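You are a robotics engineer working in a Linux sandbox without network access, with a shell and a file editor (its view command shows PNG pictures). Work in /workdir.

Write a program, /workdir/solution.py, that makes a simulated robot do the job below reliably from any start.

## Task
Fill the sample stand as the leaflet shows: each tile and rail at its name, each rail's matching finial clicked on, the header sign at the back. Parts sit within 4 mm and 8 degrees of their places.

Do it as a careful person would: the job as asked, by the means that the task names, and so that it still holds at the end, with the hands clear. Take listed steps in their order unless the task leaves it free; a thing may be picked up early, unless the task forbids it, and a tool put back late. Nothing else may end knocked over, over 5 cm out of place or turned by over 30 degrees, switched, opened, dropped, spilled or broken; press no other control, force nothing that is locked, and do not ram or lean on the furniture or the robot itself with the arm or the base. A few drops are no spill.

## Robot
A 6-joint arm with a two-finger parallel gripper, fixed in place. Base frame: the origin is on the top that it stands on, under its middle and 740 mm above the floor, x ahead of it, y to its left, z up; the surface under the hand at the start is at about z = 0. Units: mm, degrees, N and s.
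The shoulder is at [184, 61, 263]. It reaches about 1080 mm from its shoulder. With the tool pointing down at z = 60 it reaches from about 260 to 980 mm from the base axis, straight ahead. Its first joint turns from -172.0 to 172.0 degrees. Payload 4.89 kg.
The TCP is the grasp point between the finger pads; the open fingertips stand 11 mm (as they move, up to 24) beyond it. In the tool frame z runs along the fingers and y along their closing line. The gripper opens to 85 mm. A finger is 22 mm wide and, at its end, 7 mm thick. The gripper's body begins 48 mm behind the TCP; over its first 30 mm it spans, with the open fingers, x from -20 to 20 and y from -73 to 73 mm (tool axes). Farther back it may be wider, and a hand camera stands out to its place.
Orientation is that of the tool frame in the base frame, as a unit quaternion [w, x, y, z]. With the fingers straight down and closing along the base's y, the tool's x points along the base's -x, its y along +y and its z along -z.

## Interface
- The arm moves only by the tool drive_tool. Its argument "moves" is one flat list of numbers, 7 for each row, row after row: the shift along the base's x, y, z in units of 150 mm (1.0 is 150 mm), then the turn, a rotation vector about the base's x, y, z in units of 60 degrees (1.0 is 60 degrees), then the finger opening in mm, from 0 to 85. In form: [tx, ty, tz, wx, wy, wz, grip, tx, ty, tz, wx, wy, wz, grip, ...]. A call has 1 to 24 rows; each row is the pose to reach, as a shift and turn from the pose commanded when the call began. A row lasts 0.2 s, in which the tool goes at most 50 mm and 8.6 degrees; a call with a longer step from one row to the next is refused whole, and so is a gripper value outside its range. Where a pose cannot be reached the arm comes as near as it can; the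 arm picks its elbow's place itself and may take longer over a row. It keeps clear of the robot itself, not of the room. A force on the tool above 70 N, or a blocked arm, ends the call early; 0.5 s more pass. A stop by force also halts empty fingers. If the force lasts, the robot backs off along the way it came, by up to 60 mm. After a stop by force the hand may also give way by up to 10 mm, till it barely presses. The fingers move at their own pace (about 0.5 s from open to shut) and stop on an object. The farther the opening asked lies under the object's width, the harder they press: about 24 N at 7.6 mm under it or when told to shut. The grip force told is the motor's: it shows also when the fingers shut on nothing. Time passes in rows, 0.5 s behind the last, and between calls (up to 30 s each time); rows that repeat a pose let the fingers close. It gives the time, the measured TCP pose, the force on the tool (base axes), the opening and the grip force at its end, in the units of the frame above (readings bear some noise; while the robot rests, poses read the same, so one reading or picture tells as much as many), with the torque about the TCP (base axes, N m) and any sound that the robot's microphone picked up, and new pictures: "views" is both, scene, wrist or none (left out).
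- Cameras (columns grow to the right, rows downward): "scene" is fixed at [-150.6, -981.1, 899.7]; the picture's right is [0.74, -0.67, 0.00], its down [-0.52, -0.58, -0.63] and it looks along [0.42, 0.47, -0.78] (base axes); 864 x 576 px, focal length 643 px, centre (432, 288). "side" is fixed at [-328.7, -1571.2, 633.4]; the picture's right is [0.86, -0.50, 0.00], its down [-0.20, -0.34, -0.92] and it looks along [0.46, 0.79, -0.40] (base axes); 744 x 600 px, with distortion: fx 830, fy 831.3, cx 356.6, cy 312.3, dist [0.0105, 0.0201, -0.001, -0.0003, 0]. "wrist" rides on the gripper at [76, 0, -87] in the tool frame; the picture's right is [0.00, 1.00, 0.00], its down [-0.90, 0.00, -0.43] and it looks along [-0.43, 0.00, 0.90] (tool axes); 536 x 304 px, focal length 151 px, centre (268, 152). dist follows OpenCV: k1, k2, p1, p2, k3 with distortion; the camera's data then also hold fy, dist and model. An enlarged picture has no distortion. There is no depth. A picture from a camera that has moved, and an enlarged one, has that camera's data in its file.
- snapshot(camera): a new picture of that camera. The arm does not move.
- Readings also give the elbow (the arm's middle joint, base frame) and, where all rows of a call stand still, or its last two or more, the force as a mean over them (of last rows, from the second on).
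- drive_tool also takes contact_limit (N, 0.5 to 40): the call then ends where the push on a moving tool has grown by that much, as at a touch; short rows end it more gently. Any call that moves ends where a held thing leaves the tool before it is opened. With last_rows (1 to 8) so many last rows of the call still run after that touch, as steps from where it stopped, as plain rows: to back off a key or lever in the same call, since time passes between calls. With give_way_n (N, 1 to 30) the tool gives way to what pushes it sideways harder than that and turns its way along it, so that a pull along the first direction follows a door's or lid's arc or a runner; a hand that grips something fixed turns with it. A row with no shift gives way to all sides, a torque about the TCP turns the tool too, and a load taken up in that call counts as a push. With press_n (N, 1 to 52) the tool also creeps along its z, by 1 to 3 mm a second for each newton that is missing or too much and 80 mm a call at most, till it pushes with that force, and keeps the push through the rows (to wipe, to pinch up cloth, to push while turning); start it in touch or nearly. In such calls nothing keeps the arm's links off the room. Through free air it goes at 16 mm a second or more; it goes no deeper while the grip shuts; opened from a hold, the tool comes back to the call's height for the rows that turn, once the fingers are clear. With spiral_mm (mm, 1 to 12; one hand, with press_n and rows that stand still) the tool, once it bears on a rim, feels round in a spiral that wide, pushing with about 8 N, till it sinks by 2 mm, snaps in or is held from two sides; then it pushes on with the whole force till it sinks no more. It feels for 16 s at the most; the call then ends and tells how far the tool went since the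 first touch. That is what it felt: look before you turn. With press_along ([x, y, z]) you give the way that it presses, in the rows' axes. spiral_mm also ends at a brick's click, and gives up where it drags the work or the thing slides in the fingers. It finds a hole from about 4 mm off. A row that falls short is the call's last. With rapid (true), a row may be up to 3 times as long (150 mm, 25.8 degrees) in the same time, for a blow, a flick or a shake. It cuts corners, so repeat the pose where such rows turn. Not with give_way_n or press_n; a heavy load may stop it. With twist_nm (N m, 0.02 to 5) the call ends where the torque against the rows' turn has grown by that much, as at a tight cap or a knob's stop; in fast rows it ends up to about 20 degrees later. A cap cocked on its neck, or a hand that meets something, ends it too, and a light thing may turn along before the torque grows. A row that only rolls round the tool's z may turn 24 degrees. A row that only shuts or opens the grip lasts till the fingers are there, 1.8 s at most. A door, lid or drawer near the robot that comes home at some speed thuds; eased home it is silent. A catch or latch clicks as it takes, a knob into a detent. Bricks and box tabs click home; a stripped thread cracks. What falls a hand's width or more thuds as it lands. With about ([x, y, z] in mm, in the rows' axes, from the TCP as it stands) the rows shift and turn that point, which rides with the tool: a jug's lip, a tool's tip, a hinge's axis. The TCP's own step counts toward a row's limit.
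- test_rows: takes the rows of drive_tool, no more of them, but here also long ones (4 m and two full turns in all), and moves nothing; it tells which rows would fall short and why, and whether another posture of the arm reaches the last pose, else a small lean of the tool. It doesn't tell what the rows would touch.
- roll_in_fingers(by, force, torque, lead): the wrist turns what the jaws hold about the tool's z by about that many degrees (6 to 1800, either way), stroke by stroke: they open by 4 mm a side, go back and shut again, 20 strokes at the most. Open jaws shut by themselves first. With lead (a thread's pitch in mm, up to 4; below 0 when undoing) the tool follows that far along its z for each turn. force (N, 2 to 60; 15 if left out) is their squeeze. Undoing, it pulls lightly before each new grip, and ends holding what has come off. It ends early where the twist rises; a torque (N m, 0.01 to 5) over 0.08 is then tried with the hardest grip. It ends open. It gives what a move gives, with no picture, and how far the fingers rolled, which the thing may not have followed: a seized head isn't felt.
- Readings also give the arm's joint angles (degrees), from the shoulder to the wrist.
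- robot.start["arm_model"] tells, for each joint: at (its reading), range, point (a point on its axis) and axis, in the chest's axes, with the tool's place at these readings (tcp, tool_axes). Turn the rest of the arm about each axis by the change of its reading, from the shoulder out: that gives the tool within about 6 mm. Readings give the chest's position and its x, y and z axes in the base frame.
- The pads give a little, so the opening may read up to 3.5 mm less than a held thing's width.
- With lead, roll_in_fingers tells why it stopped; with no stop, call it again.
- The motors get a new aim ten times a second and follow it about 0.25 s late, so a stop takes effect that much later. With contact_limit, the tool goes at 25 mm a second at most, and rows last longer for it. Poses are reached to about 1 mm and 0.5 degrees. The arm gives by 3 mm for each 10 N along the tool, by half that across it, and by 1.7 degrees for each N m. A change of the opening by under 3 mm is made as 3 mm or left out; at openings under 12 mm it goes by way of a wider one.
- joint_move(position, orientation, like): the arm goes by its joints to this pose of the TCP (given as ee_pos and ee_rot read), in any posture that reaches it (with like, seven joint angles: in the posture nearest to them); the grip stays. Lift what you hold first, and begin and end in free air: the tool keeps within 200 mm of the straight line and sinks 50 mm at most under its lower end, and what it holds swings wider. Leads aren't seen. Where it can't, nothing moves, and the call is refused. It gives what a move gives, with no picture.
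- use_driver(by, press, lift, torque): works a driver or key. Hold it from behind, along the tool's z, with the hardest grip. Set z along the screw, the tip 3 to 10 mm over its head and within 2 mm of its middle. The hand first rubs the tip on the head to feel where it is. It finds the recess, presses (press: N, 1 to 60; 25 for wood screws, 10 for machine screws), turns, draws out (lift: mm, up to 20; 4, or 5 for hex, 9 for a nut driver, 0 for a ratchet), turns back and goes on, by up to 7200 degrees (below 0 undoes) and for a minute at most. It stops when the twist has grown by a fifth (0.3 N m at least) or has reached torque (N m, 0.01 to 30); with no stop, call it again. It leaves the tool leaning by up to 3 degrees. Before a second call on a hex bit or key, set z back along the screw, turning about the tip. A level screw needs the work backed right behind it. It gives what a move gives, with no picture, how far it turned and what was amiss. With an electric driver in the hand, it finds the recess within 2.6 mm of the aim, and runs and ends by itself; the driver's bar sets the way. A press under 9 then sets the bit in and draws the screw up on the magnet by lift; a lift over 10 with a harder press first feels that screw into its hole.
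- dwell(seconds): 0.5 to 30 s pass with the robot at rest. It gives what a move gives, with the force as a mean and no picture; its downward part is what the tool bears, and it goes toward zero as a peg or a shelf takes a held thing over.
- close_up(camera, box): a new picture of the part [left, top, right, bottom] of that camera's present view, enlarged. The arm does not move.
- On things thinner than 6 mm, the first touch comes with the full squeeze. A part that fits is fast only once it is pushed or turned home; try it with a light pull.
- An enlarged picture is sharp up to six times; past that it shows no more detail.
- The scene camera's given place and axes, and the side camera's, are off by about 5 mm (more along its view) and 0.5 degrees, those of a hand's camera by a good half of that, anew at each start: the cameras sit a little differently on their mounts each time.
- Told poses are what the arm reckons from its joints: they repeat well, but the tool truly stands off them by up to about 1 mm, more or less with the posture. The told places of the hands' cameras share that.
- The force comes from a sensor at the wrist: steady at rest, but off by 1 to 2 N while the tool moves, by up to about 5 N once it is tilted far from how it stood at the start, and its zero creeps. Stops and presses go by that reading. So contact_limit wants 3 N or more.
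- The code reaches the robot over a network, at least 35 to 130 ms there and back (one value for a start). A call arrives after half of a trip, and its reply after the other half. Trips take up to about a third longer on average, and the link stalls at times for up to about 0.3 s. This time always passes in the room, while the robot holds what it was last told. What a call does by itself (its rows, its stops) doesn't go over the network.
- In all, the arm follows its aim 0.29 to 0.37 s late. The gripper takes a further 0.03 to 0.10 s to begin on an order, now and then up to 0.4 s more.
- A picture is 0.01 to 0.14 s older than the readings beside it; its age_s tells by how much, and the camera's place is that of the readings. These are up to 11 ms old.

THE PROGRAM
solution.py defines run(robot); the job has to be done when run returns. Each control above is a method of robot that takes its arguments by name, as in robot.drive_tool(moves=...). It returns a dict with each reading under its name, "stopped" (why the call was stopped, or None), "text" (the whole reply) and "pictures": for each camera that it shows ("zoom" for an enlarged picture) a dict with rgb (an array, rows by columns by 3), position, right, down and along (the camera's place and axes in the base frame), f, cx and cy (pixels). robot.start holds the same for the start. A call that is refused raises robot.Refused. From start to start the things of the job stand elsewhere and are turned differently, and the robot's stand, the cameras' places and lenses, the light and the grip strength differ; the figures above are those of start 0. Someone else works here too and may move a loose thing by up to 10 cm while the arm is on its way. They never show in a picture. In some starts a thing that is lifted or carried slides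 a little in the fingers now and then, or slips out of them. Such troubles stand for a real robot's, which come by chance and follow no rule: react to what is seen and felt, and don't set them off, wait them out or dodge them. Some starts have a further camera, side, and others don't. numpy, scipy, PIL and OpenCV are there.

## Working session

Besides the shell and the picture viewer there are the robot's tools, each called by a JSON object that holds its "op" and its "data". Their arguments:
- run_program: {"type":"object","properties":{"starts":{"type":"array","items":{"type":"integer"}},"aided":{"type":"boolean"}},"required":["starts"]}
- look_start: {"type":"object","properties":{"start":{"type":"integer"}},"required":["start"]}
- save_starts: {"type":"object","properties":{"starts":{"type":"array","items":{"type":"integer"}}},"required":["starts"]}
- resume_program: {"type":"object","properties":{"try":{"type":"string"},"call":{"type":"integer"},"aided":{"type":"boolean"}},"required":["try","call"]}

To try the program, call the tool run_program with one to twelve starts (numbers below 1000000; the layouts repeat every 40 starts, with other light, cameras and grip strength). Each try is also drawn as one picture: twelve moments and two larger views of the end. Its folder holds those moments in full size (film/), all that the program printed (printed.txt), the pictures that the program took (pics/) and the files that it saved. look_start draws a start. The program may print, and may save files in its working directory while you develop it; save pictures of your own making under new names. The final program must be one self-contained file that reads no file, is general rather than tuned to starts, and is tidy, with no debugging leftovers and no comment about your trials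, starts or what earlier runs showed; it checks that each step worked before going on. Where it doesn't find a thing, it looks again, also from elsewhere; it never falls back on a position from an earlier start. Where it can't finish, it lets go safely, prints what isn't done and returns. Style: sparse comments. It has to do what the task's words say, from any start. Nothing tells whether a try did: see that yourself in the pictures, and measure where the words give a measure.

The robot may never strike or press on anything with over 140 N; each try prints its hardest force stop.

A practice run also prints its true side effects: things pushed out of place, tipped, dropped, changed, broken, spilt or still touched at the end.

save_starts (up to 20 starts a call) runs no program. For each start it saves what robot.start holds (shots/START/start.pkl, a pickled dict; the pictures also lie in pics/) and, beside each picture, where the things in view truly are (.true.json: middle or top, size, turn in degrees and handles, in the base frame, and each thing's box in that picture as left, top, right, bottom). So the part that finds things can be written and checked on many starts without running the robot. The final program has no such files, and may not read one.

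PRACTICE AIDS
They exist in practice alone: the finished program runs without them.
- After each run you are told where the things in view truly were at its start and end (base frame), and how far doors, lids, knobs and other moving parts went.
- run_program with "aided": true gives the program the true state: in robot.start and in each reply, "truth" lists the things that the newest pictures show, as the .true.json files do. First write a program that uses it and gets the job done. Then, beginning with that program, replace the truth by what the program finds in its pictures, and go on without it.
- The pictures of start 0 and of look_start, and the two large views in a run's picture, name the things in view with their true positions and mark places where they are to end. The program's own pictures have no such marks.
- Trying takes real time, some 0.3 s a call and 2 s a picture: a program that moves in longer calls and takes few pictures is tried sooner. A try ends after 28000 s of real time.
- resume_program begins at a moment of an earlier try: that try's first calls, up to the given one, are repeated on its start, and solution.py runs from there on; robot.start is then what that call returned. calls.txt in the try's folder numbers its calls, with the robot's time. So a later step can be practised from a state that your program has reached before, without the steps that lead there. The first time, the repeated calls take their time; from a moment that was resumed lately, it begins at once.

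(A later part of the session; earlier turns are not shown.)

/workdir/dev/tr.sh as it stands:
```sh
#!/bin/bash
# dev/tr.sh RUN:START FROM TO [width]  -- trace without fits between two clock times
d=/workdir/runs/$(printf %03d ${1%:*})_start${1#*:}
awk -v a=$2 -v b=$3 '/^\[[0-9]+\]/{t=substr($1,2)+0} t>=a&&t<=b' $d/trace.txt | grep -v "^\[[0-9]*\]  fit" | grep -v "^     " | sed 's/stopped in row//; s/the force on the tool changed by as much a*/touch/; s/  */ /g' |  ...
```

```bash
cd /workdir; cat src/e_job.py
```

```text
# ---------------------------------------------------------------- handling

PAD = grid(np.arange(-10.5, 11), [0], -np.arange(.5, 30))
HOVER = 27
PATIENCE = 7200  # s


def pinches(shape):
    """Where a part can be held: a frame whose y is the closing line, the width there, and the bearing surface.

    That is given as its extent sideways, up and down, and the least area that the pads have to cover.
    """
    for side in (0, 90, 180, 270):
        across, up = (shape.height, shape.width) if side % 180 else (shape.width, shape.height)
        base = frame(shape.middle, (0, side, 0))
        for spin in range(0, 360, 15):
            if isinstance(shape, Plate) and spin % 180 == 0:
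                yield base @ flat(0, 0, spin, up / 2 - 11), shape.thickness, (25, 11, 40, 200)
            elif isinstance(shape, Plate) and spin % 90 == 0 and across < 78:
                yield base @ flat(0, 0, spin, 12), across, (shape.thickness / 2, 15, 40, 15)
            elif shape is RAIL and side % 180 == 0:
                yield base @ flat(0, 0, spin, 26), shape.width, (2, 14, 40, 50)
                yield base @ flat(0, 0, spin, 10), shape.width, (2, 30, 40, 50)
            elif shape is FINIAL and side % 180 == 0:
                yield base @ flat(0, 0, spin), shape.width, (3, 3, 3, 32)


def hugs(finial):
    """Pinches across both the ball and the collar, for a finial that lies too cramped for the others."""
    for heading in range(0, 360, 15):
        pinch = inv(finial.pose) @ flat(*finial.middle[:2], heading, finial.middle[2])
        extra = max(18.3 * abs(pinch[2, 1]) + 12 * norm(pinch[:2, 1]) - 13.5, 0)
        yield pinch @ frame((0, -np.sign(pinch[2, 1]) * extra / 2, 0)), FINIAL.width + extra, (3, 3, 3, 32)


def levelled(part):
    """The part's pose; a round one is spun about its axis until its y lies level."""
    pose = part.pose
    if isinstance(part.shape, Plate) or pose[2, 2] > .99:
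        return pose
    return pose @ flat(0, 0, np.degrees(np.arctan2(-pose[2, 1], -pose[2, 0])))


def crowding(room, least, value):
    """The value with a cost for passing close by something; None with less than the least room."""
    return None if room < least else (5 * max(0, 6 - room) + 40 * max(0, 1 - room), value)


def awkwardness(shape, grip, up):
    """A cost for a grip that leans and lies off to the side of the part's middle, with up in the part's axes."""
    lean = angle(up, -grip[:3, 2])
    return np.inf if lean > 62 else lean + lean ** 2 / 40 + norm(np.cross(up, grip[:3, 3] - shape.middle)) / 2


def seats(part):
    holder, place = part.seat
    return [Thing(part.name, part.shape, frame(place, spin * UP), holder) for spin in SPINS[part.shape]]


def berths(part):
    """Sockets in the part's board, where it can be put down for a better grip; the sign also fits on end."""
    if not part.berth:
        return []
    (board, place), shape = part.berth, part.shape
    poses = [frame(place, spin * UP) for spin in SPINS[shape]]
    if shape is SIGN:
        poses += [pose @ frame(shape.width / 2 * UP, (0, side, 0)) @ frame(-shape.middle)
                  for pose in poses for side in (90, -90)]
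    return [Thing(part.name, shape, pose, board) for pose in poses]


def base_of(socket):
    return socket.holder.holder or socket.holder


def up_of(socket):
    return socket.holder.pose[:3, 2]


def height_over(socket, part):
    return (part.middle - socket.middle) @ up_of(socket)


def mouth_of(socket):
    """The middle of the socket's opening."""
    bottom = ((socket.hull - socket.middle) @ up_of(socket)).min()
    return socket.middle + (bottom + DEPTH[socket.shape]) * up_of(socket)


def turn_between(socket, part):
    return norm(turn_of(inv(socket.pose) @ part.pose))


def tool_over(socket, held, height):
    return frame(height * up_of(socket)) @ socket.pose @ inv(held)


class Job(Bench):
    def __init__(self, robot):
        super().__init__(robot)
        self.surveyed, self.clicked = False, set()

    def is_home(self, part):
        return part.holder is part.seat[0] and (part.shape is not FINIAL or part in self.clicked)

    def placings(self, part, held, width, sockets):
        """The sockets in which the hand has room to put the part, the best first."""
        options = [(strain(tool_over(socket, held, 0)) + 20 * (part.shape is not FINIAL and socket.local[0, 0] < .99), socket)
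                   for socket in sockets]

        def refine(socket):
            tool = tool_over(socket, held, 0)
            poses = [tool, tool_over(socket, held, DEPTH[part.shape] + 20), backed(tool, 30)]
            return crowding(self.room(poses, max(width + 7, 15), part), -2, socket)

        return (socket for _, socket in cheapest(options, refine))

    def grasps(self, part, sockets, margin):
        """Ways to take the part for these sockets: its pose in the hand, the width and the opening; the best first."""
        part.pose = pose = levelled(part)
        ups = {tuple(socket.local[2, :3].round()) for socket in sockets}
        righting = part.shape is FINIAL and not sockets

        def prospect(grip, width):
            if righting:
                up = UP if pose[2, 2] > -.3 else np.array([-1., 0., 0.])
                return min(awkwardness(FINIAL, grip, up), 300) + 20 * (width - FINIAL.width)
            leans = [awkwardness(part.shape, grip, np.array(up)) for up in ups]
            return min(leans) + 60 * (width > 30) if sockets else -30 * (width > 30)

        options, choices = [], itertools.chain(pinches(part.shape), hugs(part) if righting else ())
        for (pinch, width, surface), slant in itertools.product(choices, range(-90, 91, 15)):
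            grip = pinch @ hand((0, 0, 0), 0, slant)
            tool, cost = pose @ grip, awkwardness(part.shape, grip, pose[2, :3]) + prospect(grip, width)
            if cost < np.inf:
                cost += strain(tool) - norm(lean_of(tool)) + 60 * abs(tool[2, 1]) - pinch[2, 3] / 2
                options.append((cost, (pinch, slant, width, surface)))

        def refine(option):
            pinch, slant, width, (across, above, below, least) = option
            bites = []
            for bite, shift in itertools.product((10, 6, 3, 1.5, 0, -3, -5, -7, -8.5), (0, 4, -4, 7, -7)):
                tip = hand((0, 0, 0), 0, slant) @ frame((shift, 0, bite))
                x, _, z = apply(tip, PAD).T
                if ((abs(x) < across) & (z < above) & (z > -below)).sum() >= least:
                    held = inv(backed(pinch @ tip, fingertip(width)))
                    bites += [(6 * (10 - bite) + 5 * abs(shift) - spare / 7, (held, width, min(width + spare, 85)))
                              for spare in (14, 7)]
            return next(cheapest(bites, fits), None)

        def fits(grasp):
            held, width, opening = grasp
            tool = pose @ inv(held)
            room = self.room([tool], width, part)
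            if room >= margin:
                room = min(room, self.room([tool, backed(tool, 20), backed(tool, 40)], opening))
            return crowding(room, margin, grasp)

        return (grasp for _, grasp in cheapest(options, refine))

    def plan(self, part):
        """The sockets to take the part to (none: the bare table), the grasp for that, and the way to it; or None."""
        arm, aims = self.arm, [seats(part)]
        if part.holder is None:
            aims += [sockets for sockets in [berths(part)] if sockets] + [[]]
        elif part.local[2, 2] < .5:
            aims += [[socket for socket in berths(part) if socket.local[:3, 2] @ top > .5]
                     for top in (UP, -part.local[:3, 2])]
        for margin, sockets in itertools.product((.8, -2), aims):
            for held, width, opening in itertools.islice(self.grasps(part, sockets, margin), 60):
                tool = part.pose @ inv(held)
                ends = (tool_over(socket, held, 0) for socket in self.placings(part, held, width, sockets))
                if not sockets or any(map(arm.reaches, itertools.islice(ends, 4))):
                    if path := self.way_to(backed(tool, 40), opening, [tool]):
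                        return sockets, (held, width, opening), path
        return None

    def drag(self, part):
        """Press the shut fingers on a loose part that lies too cramped to be taken, and draw it toward open table."""
        arm, top, options = self.arm, part.middle + part.shape.thickness / 2 * UP, []

        def clearance(step):
            return min(gap(apply(inv(thing.pose), part.hull + step), thing.shape.solids).min()
                       for thing in self.things if thing is not part)

        for step in ring((0, 0), 50, 0, 16):
            if part.holder is None and min(clearance(.2 * step), clearance(.6 * step)) > min(clearance(0), 5) - 1.5:
                gain = 5 * min(clearance(step), 45)
                for heading, lean in itertools.product(range(0, 360, 30), (-30, 0, 30)):
                    ends = [backed(hand(place, heading, lean), fingertip(0)) for place in (top, top + step)]
                    options.append((sum(map(strain, ends)) - gain, ends))
        choices = cheapest(options, lambda ends: crowding(self.room(ends, 0, part), 1, ends))
        for _, (start, end) in itertools.islice(choices, 30):
            if path := self.way_to(raised(start, 25), 0, [start, end]):
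                self.follow(path, 0)
                arm.move([raised(start, -4)], touch=4)
                if -3 < (arm.pose - start)[2, 3] < 8:
                    step = (end - start)[:3, 3]
                    arm.drive(subdivide([arm.aim, frame(step) @ arm.aim], 2.2, 5), press_n=5, press_along=[0, 0, -1])
                    part.pose = frame(step) @ part.pose
                return self.follow([raised(arm.aim, 30)])
        raise Trouble('there is no way to take it')

    def fetch(self, part, grasp, path):
        arm, (held, width, opening) = self.arm, grasp
        self.follow(path, opening)
        views = [arm.look(part.corners)]
        if part.holder:
            shown = fit(part, views, [1, 1.5, .4, .7, .3, .5], self.things)
        else:
            shown = fit(part, views, [1.5, 1.5, .3, .2, .2, 1], self.things, frame(part.middle))
        if shown < .45:
            raise Trouble('it is not where it was')
        tool = part.pose @ inv(held)
        if not arm.move([backed(tool, 25), tool], touch=6) and norm((arm.pose - tool)[:3, 3]) < 3.5:
            arm.move([backed(arm.aim, fingertip(width) - fingertip(opening))])
        if not arm.stopped:
            arm.set_grip(0)
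        if arm.grip or not (FINIAL.width if part.shape is FINIAL else width) - 3.6 < arm.opening < width + 2:
            part.missed += [part.middle] * bool(arm.opening < 1.5)
            arm.set_grip(opening)
            arm.move([backed(arm.aim, 45)])
            raise Trouble('the fingers did not get hold of it')
        arm.load, part.holder, part.local = part, arm, held

    def lift(self, part, opening):
        arm, start, width = self.arm, self.arm.aim, self.arm.opening
        self.clicked.discard(part)
        self.follow([raised(start, DEPTH[part.shape] + 6)])
        if abs(arm.opening - width) > 1.2:
            arm.move([start], touch=4)
            self.release(None, opening)
            raise Trouble('it slid to the fingertips')

    def exposure(self, tool):
        """How much of the held part the scene camera can see with the hand at this pose."""
        part, view = self.arm.load, copy.copy(self.arm.first_views['scene'])
        view.tool, view.opening = tool, self.arm.opening
        others = [thing for thing in self.things if thing is not part]
        return view.sees(apply(tool @ part.local, part.shape.hull), others).mean()

    def gauge(self, part, views):
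        """Fit the held part's place in the fingers to the views; False where they do not show it.

        The hand camera sees a plate edge-on, so without the scene camera its place is only nudged.
        """
        arm, former = self.arm, part.local
        free = not isinstance(part.shape, Plate) or (len(views) > 1 and self.exposure(arm.pose) > .25)
        axes = arm.pose @ frame((0, 0, fingertip(arm.opening) - 8))
        spread = [1.5, .4, 2, .5, 2, .5] if free else [.3, .4, .3, .5, .3, .5]
        trials = [(fit(part, views, spread, self.things, axes, jumps=int(free)) + .04, part.local)]
        for slide in (0, 7, 14, 21) if free and trials[0][0] < .8 else ():
            part.pose = raised(arm.pose @ former, -slide)
            trials.append((fit(part, views, [4, .4, 4, 1, 7, 1], self.things, axes, jumps=2) - slide / 700, part.local))
        shown, local = max(trials, key=first)
        part.local = local if shown >= .45 else former
        return shown >= .45

    def show(self, part):
        """Where the arm hides the held part from the scene camera, carry it aside and measure it there."""
        arm = self.arm
        if part.shape is FINIAL or self.exposure(arm.pose) > .25:
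            return
        tools = [frame(step) @ arm.aim for step in grid(range(-420, 421, 60), range(-420, 421, 60), [0, 70, 140])]
        options = [(norm((tool - arm.aim)[:3, 3]) + strain(tool), tool) for tool in tools]
        for _, tool in itertools.islice(cheapest(options, lambda tool: self.exposure(tool) > .4 and (0, tool)), 30):
            if path := self.way_to(tool, arm.opening):
                self.follow(path)
                scene = self.scene_view(self.stand, np.vstack([part.corners, self.stand.corners]))
                self.gauge(part, [arm.look(part.corners)] + scene)
                return

    def sight(self, part, socket, reviewed):
        """Measure the held part and the socket in the same pictures.

        False where the part is not to be seen, or the socket's base neither now nor in a review.
        """
        base, points = base_of(socket), np.vstack([part.corners, square(mouth_of(socket), 30)])
        views, former = [self.arm.look(points)], base.pose
        if fit(base, views, [1, 1, .4, .1, .1, .3], self.things) < .5:
            base.pose = former
            if not reviewed:
                return False
        views += self.scene_view(base, points)
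        if socket.holder is not base:
            fit(socket.holder, views, [.2, .2, .2, .7, .7, 0], self.things, socket.holder.pose @ frame((0, 0, 12)))
        return self.gauge(part, views)

    def approach(self, part, sockets):
        """Bring the held part over the best of the sockets, and give that."""
        for socket in itertools.islice(self.placings(part, part.local, self.arm.opening, sockets), 20):
            over, home = (tool_over(socket, part.local, height) for height in (DEPTH[part.shape] + HOVER, 0))
            if path := self.way_to(over, self.arm.opening, [home]):
                self.follow(path)
                return socket
        raise Trouble('there is no way to its place')

    def insert(self, part, sockets):
        arm, depth = self.arm, DEPTH[part.shape]
        misses, reviewed = 0, False
        for _ in range(12):
            socket = self.approach(part, sockets)
            if (misses in (2, 4) and not reviewed) or not self.sight(part, socket, reviewed):
                self.show(part)
                self.review(base_of(socket))
                reviewed = True
                continue
            change = inv(arm.pose) @ tool_over(socket, part.local, depth + HOVER)
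            if norm(change[:3, 3]) > 4 or norm(turn_of(change)) > 3:
                continue
            snaps = arm.snaps
            if isinstance(part.shape, Plate) and socket.local[2, 2] > .5:
                self.sink_by_corner(part, socket, (0, 0, 1, -1)[misses % 4])
            else:
                self.sink(part, socket)
            if height_over(socket, part) >= 5:
                self.sight(part, socket, reviewed)
            if height_over(socket, part) < 5 and (part.shape is not FINIAL or self.click(socket, snaps)):
                return self.leave(part, socket)
            misses, reviewed = misses + 1, False
            self.follow([frame((depth + HOVER - height_over(socket, part)) * up_of(socket)) @ arm.aim])
        raise Trouble('it does not go in')

    def sink(self, part, socket):
        arm, depth = self.arm, DEPTH[part.shape]
        over, home = (tool_over(socket, part.local, height) for height in (depth + 8, -5))
        arm.move([over, home], touch=5)
        if 5 < height_over(socket, part) < depth + 2:
            arm.move([home], touch=9)
        if depth - 6 < height_over(socket, part) < depth + 2:
            arm.feel(-up_of(socket))

    def sink_by_corner(self, part, socket, aside):
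        """Dip one corner of a plate in, slide it to the slot's end, and let the other one down."""
        arm, tilt = self.arm, 540 / part.shape.width
        bulk = apply(inv(part.local), (15, 0, -150))  # the hand tilts away from the side that it leans to
        corner = flat(0, 0, 180 * (bulk[0] > 0)) @ frame((part.shape.width / 2, 0, 0))

        def tool_at(along, height, share):
            return socket.pose @ corner @ frame((along, aside, height), (0, share * tilt, 0)) @ inv(part.local @ corner)

        def reached():
            return (inv(socket.pose @ corner) @ part.pose @ corner)[:3, 3]

        if not arm.move([tool_at(-4, 24, 1), tool_at(-4, 11, 1)], touch=5) and 14 < reached()[2] < 18:
            arm.move([tool_at(-4, 11, 1)], touch=8)
        if reached()[2] > 14:
            return
        arm.move([tool_at(3, max(reached()[2], 11), 1)], step=.8, touch=3.5)
        along = reached()[0] + 5 * np.radians(tilt)
        if arm.move([tool_at(along - .7, 9, .3), tool_at(along - .8, 5, 0)], touch=6):
            arm.move([tool_at(along - .8, -5, 0)], touch=5)

    def click(self, socket, snaps):
        """Press the held finial down until it is heard to snap, or bears far more than that takes."""
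        arm, start = self.arm, self.arm.aim
        for push in range(7, 27, 3):
            if arm.snaps == snaps:
                arm.move([frame(-push * up_of(socket)) @ start], step=3)
            if arm.snaps > snaps or arm.force @ up_of(socket) > 32:
                self.clicked.add(arm.load)
                break
            if norm(arm.force) > 40:
                break
        arm.move([start])
        return arm.load in self.clicked

    def leave(self, part, socket):
        self.release(socket.holder)
        view = self.review(base_of(socket), 0, 45) if part.shape is SIGN else self.arm.look(part.corners)
        if not self.sits(part, socket, [view]):
            raise Trouble('it does not sit in its socket')

    def release(self, holder, opening=15):
        self.arm.let_go(holder)
        self.arm.set_grip(max(self.arm.opening + 7, opening))
        self.follow([backed(self.arm.aim, 40)])

    def sits(self, part, socket, views):
        """Whether the views, or in doubt closer ones, show the part in the socket; if so, that is its place now."""
        others, plate = [thing for thing in self.things if thing is not part], isinstance(part.shape, Plate)
        axes = frame(mouth_of(socket), turn_of(socket.holder.pose))
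        for slack, least in ((.5, .5 + .15 * plate), (1, .45)):
            trial = Thing(part.name, part.shape, socket.local, socket.holder)
            views = views or self.close_views(trial)
            shown = fit(trial, views, [slack, slack, 1.2, 1.5, 1.5, .4 * plate], others, axes)
            height = height_over(socket, trial)
            if shown < .25 or shown > least and height > 3.5:
                break
            if shown > max(least, transparency(trial, views, others) + .2):
                self.place(part, raised(trial.local, -height), trial.holder)
                return True
            views = None
        return False

    def oddness(self, view, points):
        """How unlike the bare table the view looks at each point."""
        beside = apply(self.stand.pose, STAND.patches[(STAND.patches[:, 3:] == TABLE).all(1), :3])
        beside = beside[view.sees(beside + UP, self.things)]
        table = np.median(tones(view.sample(view.project(beside))), 0) if len(beside) else tones(TABLE)
        pixels = view.project(points)
        return np.minimum(off_colour(tones(view.sample(pixels)), table) + ~view.within(pixels), 1)

    def bare_spots(self):
        """Places on the table with nothing on or near them, each with a cost."""
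        arm, centre = self.arm, self.stand.middle * [1, 1, 0]
        views = [arm.first_views['scene'], arm.look(square(centre, 450), 'scene')]
        spots = centre + grid(np.arange(-400, 401, 40), np.arange(-400, 401, 40), [0])
        around = spots[:, None] + grid(np.arange(-100, 101, 10), np.arange(-100, 101, 10), [0])
        odd = np.min([self.oddness(view, around) for view in views], 0).max(1)
        others = [thing for thing in self.things if thing is not arm.load]
        crowded = 140 - np.min([gap(apply(inv(thing.pose), spots), thing.shape.solids) for thing in others], 0)
        off_reach = np.maximum(abs(norm((spots - SHOULDER)[:, :2]) - 560) - 110, 0)
        costs = 300 * odd + 2 * np.maximum(crowded, 0) + off_reach + (norm(spots - centre) + norm(spots - arm.load.middle)) / 10
        return [(-1000 * merit, spot) for spot, merit in peaks(spots, -costs / 1000, 4, 70)]

    def lay_down(self, part):
        """Put the held part on the bare table: as flat as the hand allows, but a finial on its foot or else its side."""
        arm, options = self.arm, []
        for (cost, spot), heading, lean in itertools.product(self.bare_spots(), range(0, 360, 30), range(-45, 46, 15)):
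            tool = hand(spot, heading, lean)
            tool = raised(tool, 1 - self.swept([tool], arm.opening, True)[:, 2].min())
            pose = tool @ part.local
            if part.shape is FINIAL:
                cost += np.interp(angle(pose[:3, 2], UP), [0, 45, 85, 110, 132, 180], [0, 350, 120, 300, 240, 350])
            options.append((cost + strain(tool) / 2 + 4 * apply(pose, part.shape.middle)[2], tool))

        def next_hand(tool):
            """A cost for taking the part up again from the side of its top."""
            pose = tool @ part.local
            x, y, z = pose[:3, 2]
            again = hand(apply(pose, part.shape.middle), np.degrees(np.arctan2(y, x)), -45 * (z < .8))
            room = self.room([backed(again, 50), backed(again, 90)], 41, part)
            return min(strain(again), 150) + 8 * np.clip(18 - room, 0, 25), tool

        for _, tool in itertools.islice(cheapest(options, next_hand), 40):
            if path := self.way_to(raised(tool, 30), arm.opening, [tool]):
                self.follow(path)
                arm.move([raised(tool, -3)], touch=4)
                return self.release(None)
        raise Trouble('there is nowhere to put it down')

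    def transfer(self, part):
        """Move the part once: to its seat, or where no grasp allows that, to its berth or the bare table.

        A finial that already sits on its rail is only pressed.
        """
        if not (plan := self.plan(part)):
            part.missed.append(part.middle)
            return self.drag(part)
        sockets, grasp, path = plan
        perched = part.holder is part.seat[0]
        try:
            self.fetch(part, grasp, path)
            if perched:
                self.click(sockets[0], self.arm.snaps)
                return self.leave(part, sockets[0])
            self.lift(part, grasp[2])
            if sockets:
                self.insert(part, sockets)
        finally:
            if self.arm.load:
                self.lay_down(part)

    def recheck(self, part):
        """After a mishap, see where the holders stand and whether the part sits in one of them."""
        self.lose(part)
        for sockets in (seats(part), berths(part)):
            if sockets and part.local is not None and norm(sockets[0].middle - part.middle) < 160:
                socket = min(sockets, key=lambda socket: turn_between(socket, part))
                if self.sits(part, socket, [self.review(base_of(socket), 0, 45)]):
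                    return

    def mount(self, part):
        mishap = False
        for _ in range(12):
            try:
                if mishap:
                    self.recheck(part)
                mishap = False
                if self.is_home(part) or self.arm.clock > PATIENCE:
                    return
                if part.holder is None and not self.find(part):
                    return print(f'{part.name}: it is not to be found')
                for socket in seats(part) + berths(part):
                    if norm(socket.middle - part.middle) < 3 and turn_between(socket, part) < 9:
                        part.attach(socket.holder)
                if not self.is_home(part):
                    self.transfer(part)
            except (Trouble, self.arm.robot.Refused) as trouble:
                print(f'{part.name}: {trouble}')
                mishap = True
                if self.arm.load:
                    raise

    def inspect(self):
        """Check from two sides that all that was mounted still sits in its seat; a finial speaks for its rail."""
        views, bearing = [self.review(self.stand, turn, 45) for turn in (40, -20)], []
        for part in filter(self.is_home, reversed(self.parts)):
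            socket = min(seats(part), key=lambda socket: turn_between(socket, part))
            if part in bearing or self.sits(part, socket, views):
                bearing.append(part.holder)
            else:
                self.recheck(part)

    def do(self):
        self.survey()
        self.surveyed = True
        for _ in range(3):
            for part in self.parts:
                if part.shape is not FINIAL or self.is_home(part.seat[0]):
                    self.mount(part)
            self.inspect()
            if all(map(self.is_home, self.parts)):
                return

    def stand_clear(self):
        """Set down whatever is still held, right where it is, and lift the hand away."""
        arm = self.arm
        if arm.load:
            arm.move([raised(arm.aim, 15 - arm.aim[2, 3])], touch=4)
            self.release(None)
        arm.move(self.way_up(arm.aim, 200, arm.opening) or [at_least(arm.aim, 200)])


def run(robot):
    job = Job(robot)
    for step in (job.do, job.stand_clear):
        try:
            step()
        except Exception as trouble:
            print(f'Given up: {trouble}')
    left = [part.name for part in job.parts if not job.is_home(part)] if job.surveyed else ['all parts']
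    print('Not in place: ' + ', '.join(left) if left else 'The stand is filled.')
```

```bash
cd /workdir; cat src/d_bench.py
```

```text
# ---------------------------------------------------------------- finding things

def cheapest(options, refine):
    """Goes through (cost, value) options, the cheapest first. refine(value) gives (more cost, new value) or None."""
    queue = [(cost, index, False, value) for index, (cost, value) in enumerate(options) if cost < np.inf]
    heapq.heapify(queue)
    while queue:
        cost, index, refined, value = heapq.heappop(queue)
        if refined:
            yield cost, value
        elif better := refine(value):
            heapq.heappush(queue, (cost + better[0], index, True, better[1]))


def square(centre, half):
    return centre + grid([-half, half], [-half, half], [0])


def ring(centre, radius, heading, count):
    turns = sorted(wrap(np.arange(count) * 360 / count), key=abs)
    return [apply(flat(*centre[:2], heading + turn), (radius, 0, 0)) for turn in turns]


def stock(name, shape, board, berths):
    parts = [Thing(name, shape, frame(berth), board) for berth in berths]
    for part, berth in zip(parts, berths):
        part.berth = board, berth
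    return parts


def told_apart(parts, palette, white):
    """The parts, named after their colours and in the palette's order. One that was not seen gets the colour left."""
    wanted = tones(list(palette.values())) + white
    costs = np.array([np.zeros(len(parts)) if part.tone is None else norm(wanted - part.tone) ** 2 for part in parts])
    parts = [parts[index] for index in linear_sum_assignment(costs.T)[1]]
    for part, name, tone in zip(parts, palette, wanted):
        part.name, part.tone = f'{name} {part.name}', tone if part.tone is None else part.tone
    return parts


class Bench:
    """What stands where, how to find it, and how to get about between it."""

    def __init__(self, robot):
        self.arm = Arm(robot)
        self.things, self.parts = [Thing('robot', ROBOT, np.eye(4))], []
        self.stand = Thing('stand', STAND)
        self.tile_board, self.rail_board = Thing('tile board', TILE_BOARD), Thing('rail board', RAIL_BOARD)
        self.floor = 250  # how high the things may be that have not been found
        self.white, self.scene_doubt, self.earlier = np.zeros(3), 10, []

    @property
    def ahead(self):
        """The heading of someone who faces the stand."""
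        return yaw_of(self.stand.pose) + 90

    def swept(self, poses, opening, loaded):
        points, load = hand_skin(round(opening)), self.arm.load
        if load and loaded:
            points = np.vstack([points, apply(load.local, load.shape.hull)])
        return np.vstack([apply(pose, points) for pose in poses])

    def room(self, poses, opening, without=None):
        """The clearance of the wrist, the hand and its load at these poses."""
        others = [thing for thing in self.things if thing not in (without, self.arm.load)]
        wrists = np.vstack([wrist_of(pose) for pose in poses])
        return min(gaps(self.swept(poses, opening, without is None), others).min(),
                   gaps(wrists, [thing for thing in others if thing.shape is not ROBOT], 90).min() - 62)

    def way_up(self, pose, height, opening):
        """A clear path from the pose up to the height, if need be after a step back or aside; None if there is none."""
        out, least = unit((pose[:3, 3] - SHOULDER) * [1, 1, 0]), min(self.room([pose], opening), 8) - 2
        for step in (0 * UP, -50 * pose[:3, 2], 50 * out, 35 * (UP - out), 80 * (UP - out)):
            path = [pose, frame(step) @ pose, at_least(frame(step) @ pose, height)]
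            if (min(map(leeway, path[1:])) > min(leeway(pose) - 1, 0) and self.room(path[2:], opening) > 18
                    and self.room(subdivide(path, 20, 12), opening) > least):
                return path
        return None

    def way_to(self, goal, opening, then=()):
        """The lowest clear path to the goal that the arm can follow, and go on from; None if there is none."""
        arm, narrow = self.arm, min(opening, self.arm.opening)
        if self.room([goal], opening) < 1 or not arm.reaches(goal, *then):
            return None
        for height in (0, *range(110, 270, 18), 300, 350) if arm.load else (0, 110, 140, 170, 200, 240, 290, 350):
            if (up := self.way_up(arm.aim, height, narrow)) and (down := self.way_up(goal, height, narrow)):
                for bow in (0, 60, -60) if arm.load else (0,):
                    across = route(up[-1], down[-1], bow)
                    poses, path = across[:1] + subdivide(across, 25, 12), up[1:2] + across + down[1::-1]
                    poses += [raised(pose, -8) for pose in poses if arm.load]  # a load may slide in the fingers
                    if (self.swept(poses, narrow, True)[:, 2].min() > self.floor and self.room(poses, narrow) > 18
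                            and not arm.shortfalls(path)):
                        return path
        return None

    def follow(self, path, opening=None):
        """Move along the path. Empty fingers narrow to the opening at its start, or widen at its end."""
        arm = self.arm
        opening = arm.grip if opening is None or arm.load else opening
        arm.grip = min(arm.grip, opening)
        if not arm.move(path, step=28 if arm.load else 42):
            raise Trouble(f'the arm stopped on its way: {arm.stopped}')
        if opening > arm.grip:
            arm.set_grip(opening)

    def overlook(self, point, distance, heading, slope=15, unlike=()):
        """Bring the hand camera to look down on the point, about along the heading and slope degrees off plumb.

        It keeps away from where the views in unlike were taken.
        """
        options = []
        for turn, lean, tilt, further in itertools.product(
                range(-180, 180, 20), range(-45, 46, 15), (0, 15, 30), (0, 60, 130)):
            pose = hand((0, 0, 0), heading + turn, lean)
            sight = (pose @ frame(turn=(0, -tilt, 0)))[:3, 2]
            pose[:3, 3] = point - (distance + further) * sight - (pose @ self.arm.lens)[:3, 3]
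            cost = abs(turn) / 2 + further / 3 + 1.2 * abs(tilt - 15) + 1.5 * abs(lean + tilt - slope)
            cost += sum(5 * max(0, 35 - angle(sight, point - view.eye)) for view in unlike)
            if pose[2, 3] > self.floor + 20:
                options.append((strain(pose) + cost, pose))

        def hidden(pose):
            eye = (pose @ self.arm.lens)[:3, 3]
            points = square(point + 45 * unit(eye - point), 11)
            masks = [shaded(apply(inv(thing.pose), points), apply(inv(thing.pose), eye), thing.shape.solids)
                     for thing in self.things if thing is not self.arm.load]
            return 200 * np.any(masks, 0).mean(), pose

        opening = self.arm.opening if self.arm.load else 85
        for _, goal in itertools.islice(cheapest(options, hidden), 80):
            if path := self.way_to(goal, opening):
                return self.follow(path, opening)
        raise Trouble('no clear way leads there')

    def confirm(self, block, views, centre, radius):
        """Whether the views show the block near the centre; if so it joins the things, with the parts in it."""
        load = [part for part in self.parts if part.holder is block]
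        others = [thing for thing in self.things if thing not in load + [block]]
        taken = [thing for thing in others if isinstance(thing.shape, Block) and thing.shape is not LEAFLET]

        def trials(pose, view, hiding):
            for turn in (0, 180) if block.shape in (TILE_BOARD, RAIL_BOARD) else (0,):
                block.pose = pose @ flat(0, 0, turn)
                fit(block, [view], [8, 8, 1, .3, .3, 3], hiding, jumps=2)
                fit(block, [view], [2, 2, 1, .3, .3, 1], hiding)
                shown = coverage(block, view, hiding)
                yield shown + sum(support(part, [view], hiding) for part in load) / 10, shown, view.mount.name, block.pose

        guesses = itertools.product(spot(block.shape, views, centre, radius, 4, taken), views)
        ranked = [max(trials(pose, view, taken + load), key=first) for pose, view in guesses]
        for _, _, camera, block.pose in sorted(ranked, key=first, reverse=True)[:4]:
            view = self.arm.look(block.corners, camera, 35)
            _, shown, _, pose = max(trials(block.pose, view, others + load), key=first)
            if shown > .62:
                block.pose = flat(*pose[:2, 3], yaw_of(pose))
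                self.things = others + [block] + load
                return True
        return False

    def locate(self, blocks, places, radius):
        """Search for the blocks from above each place in turn. Gives those that were not found."""
        for centre, heading in places:
            with contextlib.suppress(Trouble):
                self.overlook(centre, 430, heading)
            views = [self.arm.look(square(centre, radius + 150), camera) for camera in self.arm.cameras]
            blocks = [block for block in blocks if not self.confirm(block, views, centre, radius)]
            if not blocks:
                break
        return blocks

    def relocate(self, block):
        pose = block.pose
        if self.locate([block], [(pose[:3, 3], self.ahead + turn) for turn in (0, 180, 90, 270)], 180):
            block.pose = pose
            raise Trouble(f'the {block.name} is not to be found')

    def review(self, block, turn=0, slope=15):
        """A close picture of the stand or a board, to which its pose is fitted. If it has moved, it is searched for."""
        for again in (0, 180, 45):
            self.overlook(apply(block.pose, (0, 0, 40)), 280, yaw_of(block.pose) + 90 + turn + again, slope)
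            view = self.arm.look(np.vstack([block.corners, block.corners + 60 * UP]))
            trials = [(fit(block, [view], [4, 4, .6, .15, .15, 1.5], self.things, jumps=2) + .05, block.pose)]
            if trials[0][0] < .9:
                trials.append((fit(block, [view], [12, 12, .3, .1, .1, 2], self.things, jumps=3), block.pose))
            shown, block.pose = max(trials, key=first)
            if shown > .62:
                return view
            self.relocate(block)
        raise Trouble(f'the {block.name} is not to be seen well')

    def find_stand(self):
        views = list(self.arm.first_views.values())
        guesses = [(pose[:3, 3], yaw_of(pose) + 90) for pose in spot(STAND, views, SHOULDER, 1000, 3, self.things)]
        sweep = [(apply(flat(*SHOULDER[:2], turn), (550, 0, 0)), turn) for turn in (0, -40, 40, -80, 80)]
        if self.locate([self.stand], guesses, 120) and self.locate([self.stand], sweep, 350):
            raise Trouble('the stand is not to be found')
        self.things.append(Thing('wall', WALL, flat(*self.stand.middle[:2], 90 * round(yaw_of(self.stand.pose) / 90))))
        self.review(self.stand)
        self.scene_view(self.stand, self.stand.corners)

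    def scene_view(self, block, points):
        """The scene camera's view of the points, calibrated on the block, in a list; empty if that is not clear."""
        sure, pose, trials = self.scene_doubt < 2, block.pose, []
        view = self.arm.look(points if sure else np.vstack([points, block.corners]), 'scene', 30 if sure else 60)
        spread = self.scene_doubt * np.array([1, 1, 1, .06, .06, .06])
        for block.pose in [pose] + ([] if sure else spot(block.shape, [view], pose[:3, 3], 48, 1)):
            shown = fit(block, [view], spread, self.things, jumps=1 if sure else 3)
            trials.append((shown - .6 if sure else coverage(block, view, self.things) - .8, block.pose))
        (surplus, seen), block.pose = max(trials, key=first), pose
        if surplus <= 0:
            return []
        view.mount.pose, self.scene_doubt = inv(view.told) @ pose @ inv(seen) @ view.pose, 1
        return [view]

    def calibrate(self):
        """Look at the stand from all sides, and fit both cameras' mounts to it."""
        stand, views = self.stand, []
        for turn, distance in ((0, 300), (90, 240), (-90, 240), (180, 300)):
            self.overlook(apply(stand.pose, (0, 0, 45)), distance, self.ahead + turn)
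            views.append(self.arm.look(stand.corners))
            if fit(stand, views[-1:], [4, 4, 3, .5, .5, 1], self.things, jumps=2) < .55:
                return False
        stand.pose = flat(*stand.pose[:2, 3], yaw_of(stand.pose))
        views[0].mount.pose = np.eye(4)
        fit(stand, views, [3, 3, .7, .12, .12, 1], self.things, mount_spread=[3, 3, 3, .35, .35, .35], jumps=2)
        if min(support(stand, [view], self.things) for view in views) < .72:
            return False
        self.remember(views)
        self.scene_doubt = 4
        self.scene_view(stand, stand.corners)
        paper = apply(stand.pose, STAND.patches[(STAND.patches[:, 3:] == PAPER).all(1), :3])
        seen = np.vstack([tones(view.sample(view.project(paper)))[view.sees(paper)] for view in views])
        self.white = np.median(seen[seen[:, 0] >= np.median(seen[:, 0])], 0) - tones(PAPER)
        return True

    def take_stock(self, board):
        """Measure the places and the colours of the parts in the board's berths."""
        parts = [part for part in self.parts if part.holder is board]
        for turn in (0, 30, 180, -45):
            views = [self.review(board, turn, 30)]
            self.remember(views)
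            for part in parts:
                part.local = frame(part.berth[1])
                if fit(part, views, [.7, .7, .3, .7, .7, .3], self.things) > .45 and part.tone is None:
                    part.tone = colour(part, views, self.things)
            if all(part.tone is not None for part in parts):
                return
            self.relocate(board)
        if sum(part.tone is None for part in parts) > 1:
            raise Trouble(f'the {board.name} does not hold its parts')

    def remember(self, views):
        things = [Thing(thing.name, thing.shape, thing.pose) for thing in self.things]
        self.earlier += [(view, things) for view in views]

    def survey(self):
        """Find the stand, the boards and the leaflet, and list the parts in the order of the leaflet's steps."""
        boards = [self.tile_board, self.rail_board]
        sign, tiles, rails = (stock(*kind) for kind in (
            ('sign', SIGN, self.tile_board, [SIGN_BERTH]), ('tile', TILE, self.tile_board, TILE_BERTHS),
            ('rail', RAIL, self.rail_board, RAIL_BERTHS)))
        self.parts = sign + tiles + rails
        self.find_stand()
        centre = self.stand.pose[:3, 3]
        places = [(centre, self.ahead + turn) for turn in (0, 180)]
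        places += [(place, self.ahead + 180) for place in ring(centre, 250, self.ahead - 90, 4)]
        for block in self.locate(boards + [Thing('leaflet', LEAFLET)], places, 520):
            if block in boards:
                raise Trouble(f'the {block.name} is not to be found')
        self.floor = 105
        for _ in range(4):
            if self.calibrate():
                break
            self.relocate(self.stand)
        else:
            raise Trouble('the cameras do not agree on the stand')
        for board in boards:
            self.take_stock(board)
        sign, tiles, rails = (told_apart(parts, palette, self.white) for parts, palette in (
            (sign, {'header': SLATE}), (tiles, ENAMELS), (rails, METALS)))
        self.parts = sign + tiles + rails
        for part, seat in zip(self.parts, [SIGN_SEAT] + TILE_SEATS + RAIL_SEATS):
            part.seat = self.stand, seat
        for rail, (metal, rgb) in zip(rails, METALS.items()):
            finial = Thing(f'{metal} finial', FINIAL)
            finial.tone, finial.seat = tones(rgb) + self.white, (rail, FINIAL_SEAT)
            self.parts.append(finial)
        self.floor = 45

    def identify(self, trial, views):
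        """Which loose part of the trial's shape, if any, comes nearest to the colour that the views show there."""
        tone = colour(trial, views, [thing for thing in self.things if norm(thing.middle - trial.middle) > 15])
        loose = [part for part in self.parts if part.shape is trial.shape and part.holder is None]
        return min(loose, key=lambda part: off_colour(tone, part.tone), default=None)

    def go_round(self, points, distance):
        """Pictures of the points from three sides."""
        views = []
        for turn in (0, 120, -120):
            self.overlook(points.mean(0), distance, self.ahead + turn, 30, views)
            views.append(self.arm.look(points))
        return views

    def close_views(self, part):
        size = max(part.shape.width, part.shape.height)
        return self.go_round(part.middle + grid(*[[-.3 * size - 12, .3 * size + 12]] * 3), 145 + .7 * size)

    def afloat(self, shape, pose, others):
        return gaps(apply(pose, shape.hull), others).min()

    def scan(self, part, centre, half):
        """Look round the centre, and give poses at which the part may lie, the likeliest first.

        Loose finials that are seen on the way join the things.
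        """
        shape, holders = part.shape, [thing for thing in self.things if thing.shape in HOLDERS]
        top = relief(centre[None], holders, 13)[0] + shape.height * UP
        views = self.go_round(np.vstack([square(centre, .7 * half + shape.width / 3), square(top, 30)]), 200 + half)
        loose = [other for other in self.things if other.shape is FINIAL and other.holder is None]
        found, placed = [], []
        for merit, pose in ball_guesses(views, centre, half, [thing for thing in self.things if thing not in loose]):
            likely = self.identify(Thing('trial', FINIAL, pose), views)
            if likely is part and merit > .7:
                found.append(pose)
            elif merit > 1 and likely and likely not in placed:
                self.place(likely, pose)
                placed.append(likely)
        if shape is not FINIAL:
            sockets = [holder.pose @ frame(place) for other in self.parts if other.shape is shape
                       for holder, place in (other.seat, other.berth)]
            search = Search(part, views, self.things, self.earlier)
            found = [pose for merit, pose in search.guesses(centre - [half, half, 0], centre + [half, half, 150], 24000, sockets)
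                     if merit > .35 and self.afloat(shape, pose, self.things) < 12]
        return found

    def examine(self, part):
        """Look closely at a loose part from three sides, fit its pose, and tell how clearly it is there."""
        shape, middle, others = part.shape, part.middle, [thing for thing in self.things if thing is not part]
        views = self.close_views(part)
        search = Search(part, views, others, self.earlier)

        def choose(poses, spread, least):
            ranked = []
            for part.pose in poses:
                fit(part, views, spread, others, jumps=2)
                shown, afloat = hits(part, views, others), self.afloat(shape, part.pose, others)
                unlikely = min(max(afloat - 1.5, least - afloat, 0), 6)
                ranked.append((shown.sum() - .8 * (~shown).sum() - 8 * unlikely, part.pose))
            part.pose = max(ranked, key=first)[1]

        poses = [part.pose] + [pose for _, pose in search.guesses(middle - 20, middle + 20, 9600)[:5]]
        if shape is not FINIAL:
            poses += [pose @ frame(shape.middle, (0, 180, 0)) @ frame(-shape.middle) for pose in poses]
        choose(poses, [1.5, 1.5, 1.5, 2, 2, 2], -np.inf)
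        if shape is FINIAL:
            choose([part.pose] + search.attitudes(part.middle)[:8], [.7, .7, .7, 4, 4, 0], -1.5)
        shown = support(part, views, others)
        plausible = shown > .48 and self.afloat(shape, part.pose, others) < 8 and self.identify(part, views) is part
        return plausible * (shown + search.merit(part.pose))

    def place(self, part, pose, holder=None):
        part.holder, part.local = holder, pose
        self.things = [thing for thing in self.things if thing is not part] + [part]
        self.floor = 45 if all(other in self.things or other.shape is FINIAL for other in self.parts) else 160

    def lose(self, part):
        if part in self.things:
            part.attach(None)
            self.things.remove(part)
        self.floor = 160

    def sightings(self, part, centre):
        """Examine each pose at which the part may lie, from the centre outward; no pose comes after each wide look."""
        if part in self.things:
            with contextlib.suppress(Trouble):
                yield self.examine(part), part.pose
        places = [(centre, 240 if part.local is None else 110), (centre, 240)]
        places += [(place, 240) for place in ring(centre, 330, self.ahead + 180, 6) + [centre]
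                   if 150 < norm((place - SHOULDER)[:2]) < 1000]
        tried = []
        for place, half in places:
            with contextlib.suppress(Trouble):
                self.lose(part)
                most = len(tried) + 3
                for pose in self.scan(part, place, half):
                    middle = apply(pose, part.shape.middle)
                    if len(tried) < most and all(norm(middle - other) > 20 for other in tried):
                        tried.append(middle)
                        self.place(part, pose)
                        yield self.examine(part), part.pose
            if half > 200:
                yield 0, None

    def find(self, part):
        """Search for a loose part; a faint sighting counts only where a wide look shows no better one."""
        centre = (self.rail_board if part.local is None else part).middle if part.last_seen is None else part.last_seen
        clear, faint = (1.4, 1.1) if part.shape is FINIAL else (1.2, .85)
        best = (faint, None)
        for merit, pose in self.sightings(part, centre * [1, 1, 0]):
            if merit > clear:
                part.last_seen = part.middle
                return True
            if pose is None and best[1] is not None:
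                self.place(part, best[1])
                return True
            if pose is not None and all(norm(part.middle - place) > 20 for place in part.missed):
                best = max(best, (merit, pose), key=first)
        self.lose(part)
        part.local = frame(centre)
        return False
```

```bash
cd /workdir; cat runs/030_start98/printed.txt | head -60; dev/tr.sh 30:98 0 900 | head -120
```

```text
header sign: it slipped out of the fingers (forced)
header sign: the fingers did not get hold of it
header sign: the fingers did not get hold of it
header sign: there is no way to take it
header sign: there is no way to take it
header sign: there is no way to take it
header sign: there is no way to take it
header sign: there is no way to take it
header sign: there is no way to take it
header sign: there is no way to take it
header sign: there is no way to take it
black tile: it slipped out of the fingers
red tile: it slipped out of the fingers (forced)
nickel rail: it slipped out of the fingers (forced)
header sign: there is no way to take it
header sign: there is no way to take it
header sign: there is no way to take it
header sign: there is no way to take it
header sign: there is no way to take it
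header sign: there is no way to take it
header sign: there is no way to take it
header sign: there is no way to take it
header sign: there is no way to take it
header sign: there is no way to take it
header sign: there is no way to take it
header sign: there is no way to take it
header sign: there is no way to take it
header sign: there is no way to take it
header sign: there is no way to take it
Not in place: header sign
[3283] END real 3362 cpu 1271
[22] located stand True [ 526.93 -219.88 0. ] yaw -177.5 up [ 0. -0.] 1.00
[36] located tile board True [ 816.23 -235.91 0. ] yaw 179.5 up [0. 0.] 1.00
[36] located rail board True [ 226.71 -227.31 0. ] yaw -178.5 up [ 0. -0.] 1.00
[36] located leaflet False [ 46.07 -270.2 0.09] yaw -141.4 up [0.04 0.01] 1.00
[68] located leaflet True [ 222.37 -352.43 0. ] yaw -178.3 up [ 0. -0.] 1.00
[112] calibrated True [ 522.71 -218.47 0.38] yaw -177.9 up [-0.02 0.04] 1.00 white [0.01 0.13 0.09]
[131] named ['header sign [ -0. 101.] [ 2.26 -0.17 -0.27]', 'yellow tile [-48. -15.] [2.3 0.6 1.92]', 'black tile [48. 45.] [ 1.71 0.12 -0.02]', 'green tile [-48. -75.] [
[131] plan header sign to stand width (5, 19) tcp in part [ 0. -0. 78.12] [-0. 0. -1.] lean [ 0.03 0.04 -0. ] roll -33 room 25.0
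[142] fetched header sign o 4.8
[148] FORCED DROP header sign [ 789.1 -326.06 159.08]
[149] HEARD thud F [ 0.58 -0.33 -0.71]
header sign: it slipped out of the fingers (forced)
[158] sits header sign tile board False TRUE [800.0, -381.0, 17.0] yaw 179.0 tilt 114
[182] scan header sign 29 [ 789.2 -325.96 0. ] 110 TRUE [800.0, -381.0, 17.0] yaw 179.0 tilt 114 
[228] examine header sign 2.0 32 merit 1.12 sup 0.88 [ 800.09 -381.29 16.82] [-0.01 -0.91 -0.41] TRUE [800.0, -381.0, 17.0] yaw 179.0 tilt 114
[228] no plan header sign
[262] stop: 7: touch [ 799.9 -382. 47.6] F [ 0. -1.5 0.9] o 0.0
[268] DRAGGED header sign [ 800.09 -431.29 16.82] [ 800.1 -431.2 56. ]
[296] examine header sign 2.22 35 merit 1.28 sup 0.94 [ 802.03 -414.89 2.44] [-0.01 -1. -0. ] TRUE [802.0, -415.0, 3.0] yaw 179.0 tilt 90
[296] plan header sign to table width (75, 85) tcp in part [-12. 14.47 37.5 ] [ 0. -1. -0.] lean [ 0.16 0.01 -0. ] roll -38 room -0.1
header sign: the fingers did not get hold of it
[371] sits header sign tile board False TRUE [806.0, -456.0, 3.0] yaw -178.0 tilt 90
[397] scan header sign 43 [ 802.03 -414.89 0. ] 110 TRUE [806.0, -456.0, 3.0] yaw -178.0 tilt 90 
[438] examine header sign 2.21 46 merit 1.32 sup 0.88 [ 805.7 -456.23 2.59] [ 0.03 -1. -0.01] TRUE [806.0, -456.0, 3.0] yaw -178.0 tilt 90
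[438] plan header sign to table width (75, 85) tcp in part [-12. 14.47 37.5 ] [ 0. -1. -0.] lean [ 0.36 0.12 -0. ] roll -43 room 2.3
header sign: the fingers did not get hold of it
[504] sits header sign tile board False TRUE [809.0, -499.0, 3.0] yaw -179.0 tilt 90
[526] scan header sign 54 [ 805.7 -456.23 0. ] 110 TRUE [809.0, -499.0, 3.0] yaw -179.0 tilt 90 
[566] examine header sign 2.26 57 merit 1.34 sup 0.92 [ 809.37 -499.05 3.21] [ 0.02 -1. -0.01] TRUE [809.0, -499.0, 3.0] yaw -179.0 tilt 90
[566] no plan header sign
header sign: there is no way to take it
[612] scan header sign 60 [ 809.37 -499.05 0. ] 110 TRUE [809.0, -499.0, 3.0] yaw -179.0 tilt 90 
[649] examine header sign 2.26 63 merit 1.34 sup 0.92 [ 809.25 -499.13 2.76] [ 0.03 -1. -0.01] TRUE [809.0, -499.0, 3.0] yaw -179.0 tilt 90
[649] no plan header sign
header sign: there is no way to take it
[697] scan header sign 66 [ 809.25 -499.13 0. ] 110 TRUE [809.0, -499.0, 3.0] yaw -179.0 tilt 90 
[739] examine header sign 2.28 69 merit 1.36 sup 0.92 [ 809.28 -499.01 2.91] [ 0.02 -1. -0.01] TRUE [809.0, -499.0, 3.0] yaw -179.0 tilt 90
[739] no plan header sign
header sign: there is no way to take it
[787] scan header sign 72 [ 809.28 -499.01 0. ] 110 TRUE [809.0, -499.0, 3.0] yaw -179.0 tilt 90 
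[829] examine header sign 2.25 75 merit 1.35 sup 0.9 [ 809.25 -499.08 2.98] [ 0.02 -1. -0.01] TRUE [809.0, -499.0, 3.0] yaw -179.0 tilt 90
[829] no plan header sign
header sign: there is no way to take it
[877] scan header sign 78 [ 809.25 -499.08 0. ] 110 TRUE [809.0, -499.0, 3.0] yaw -179.0 tilt 90 
```

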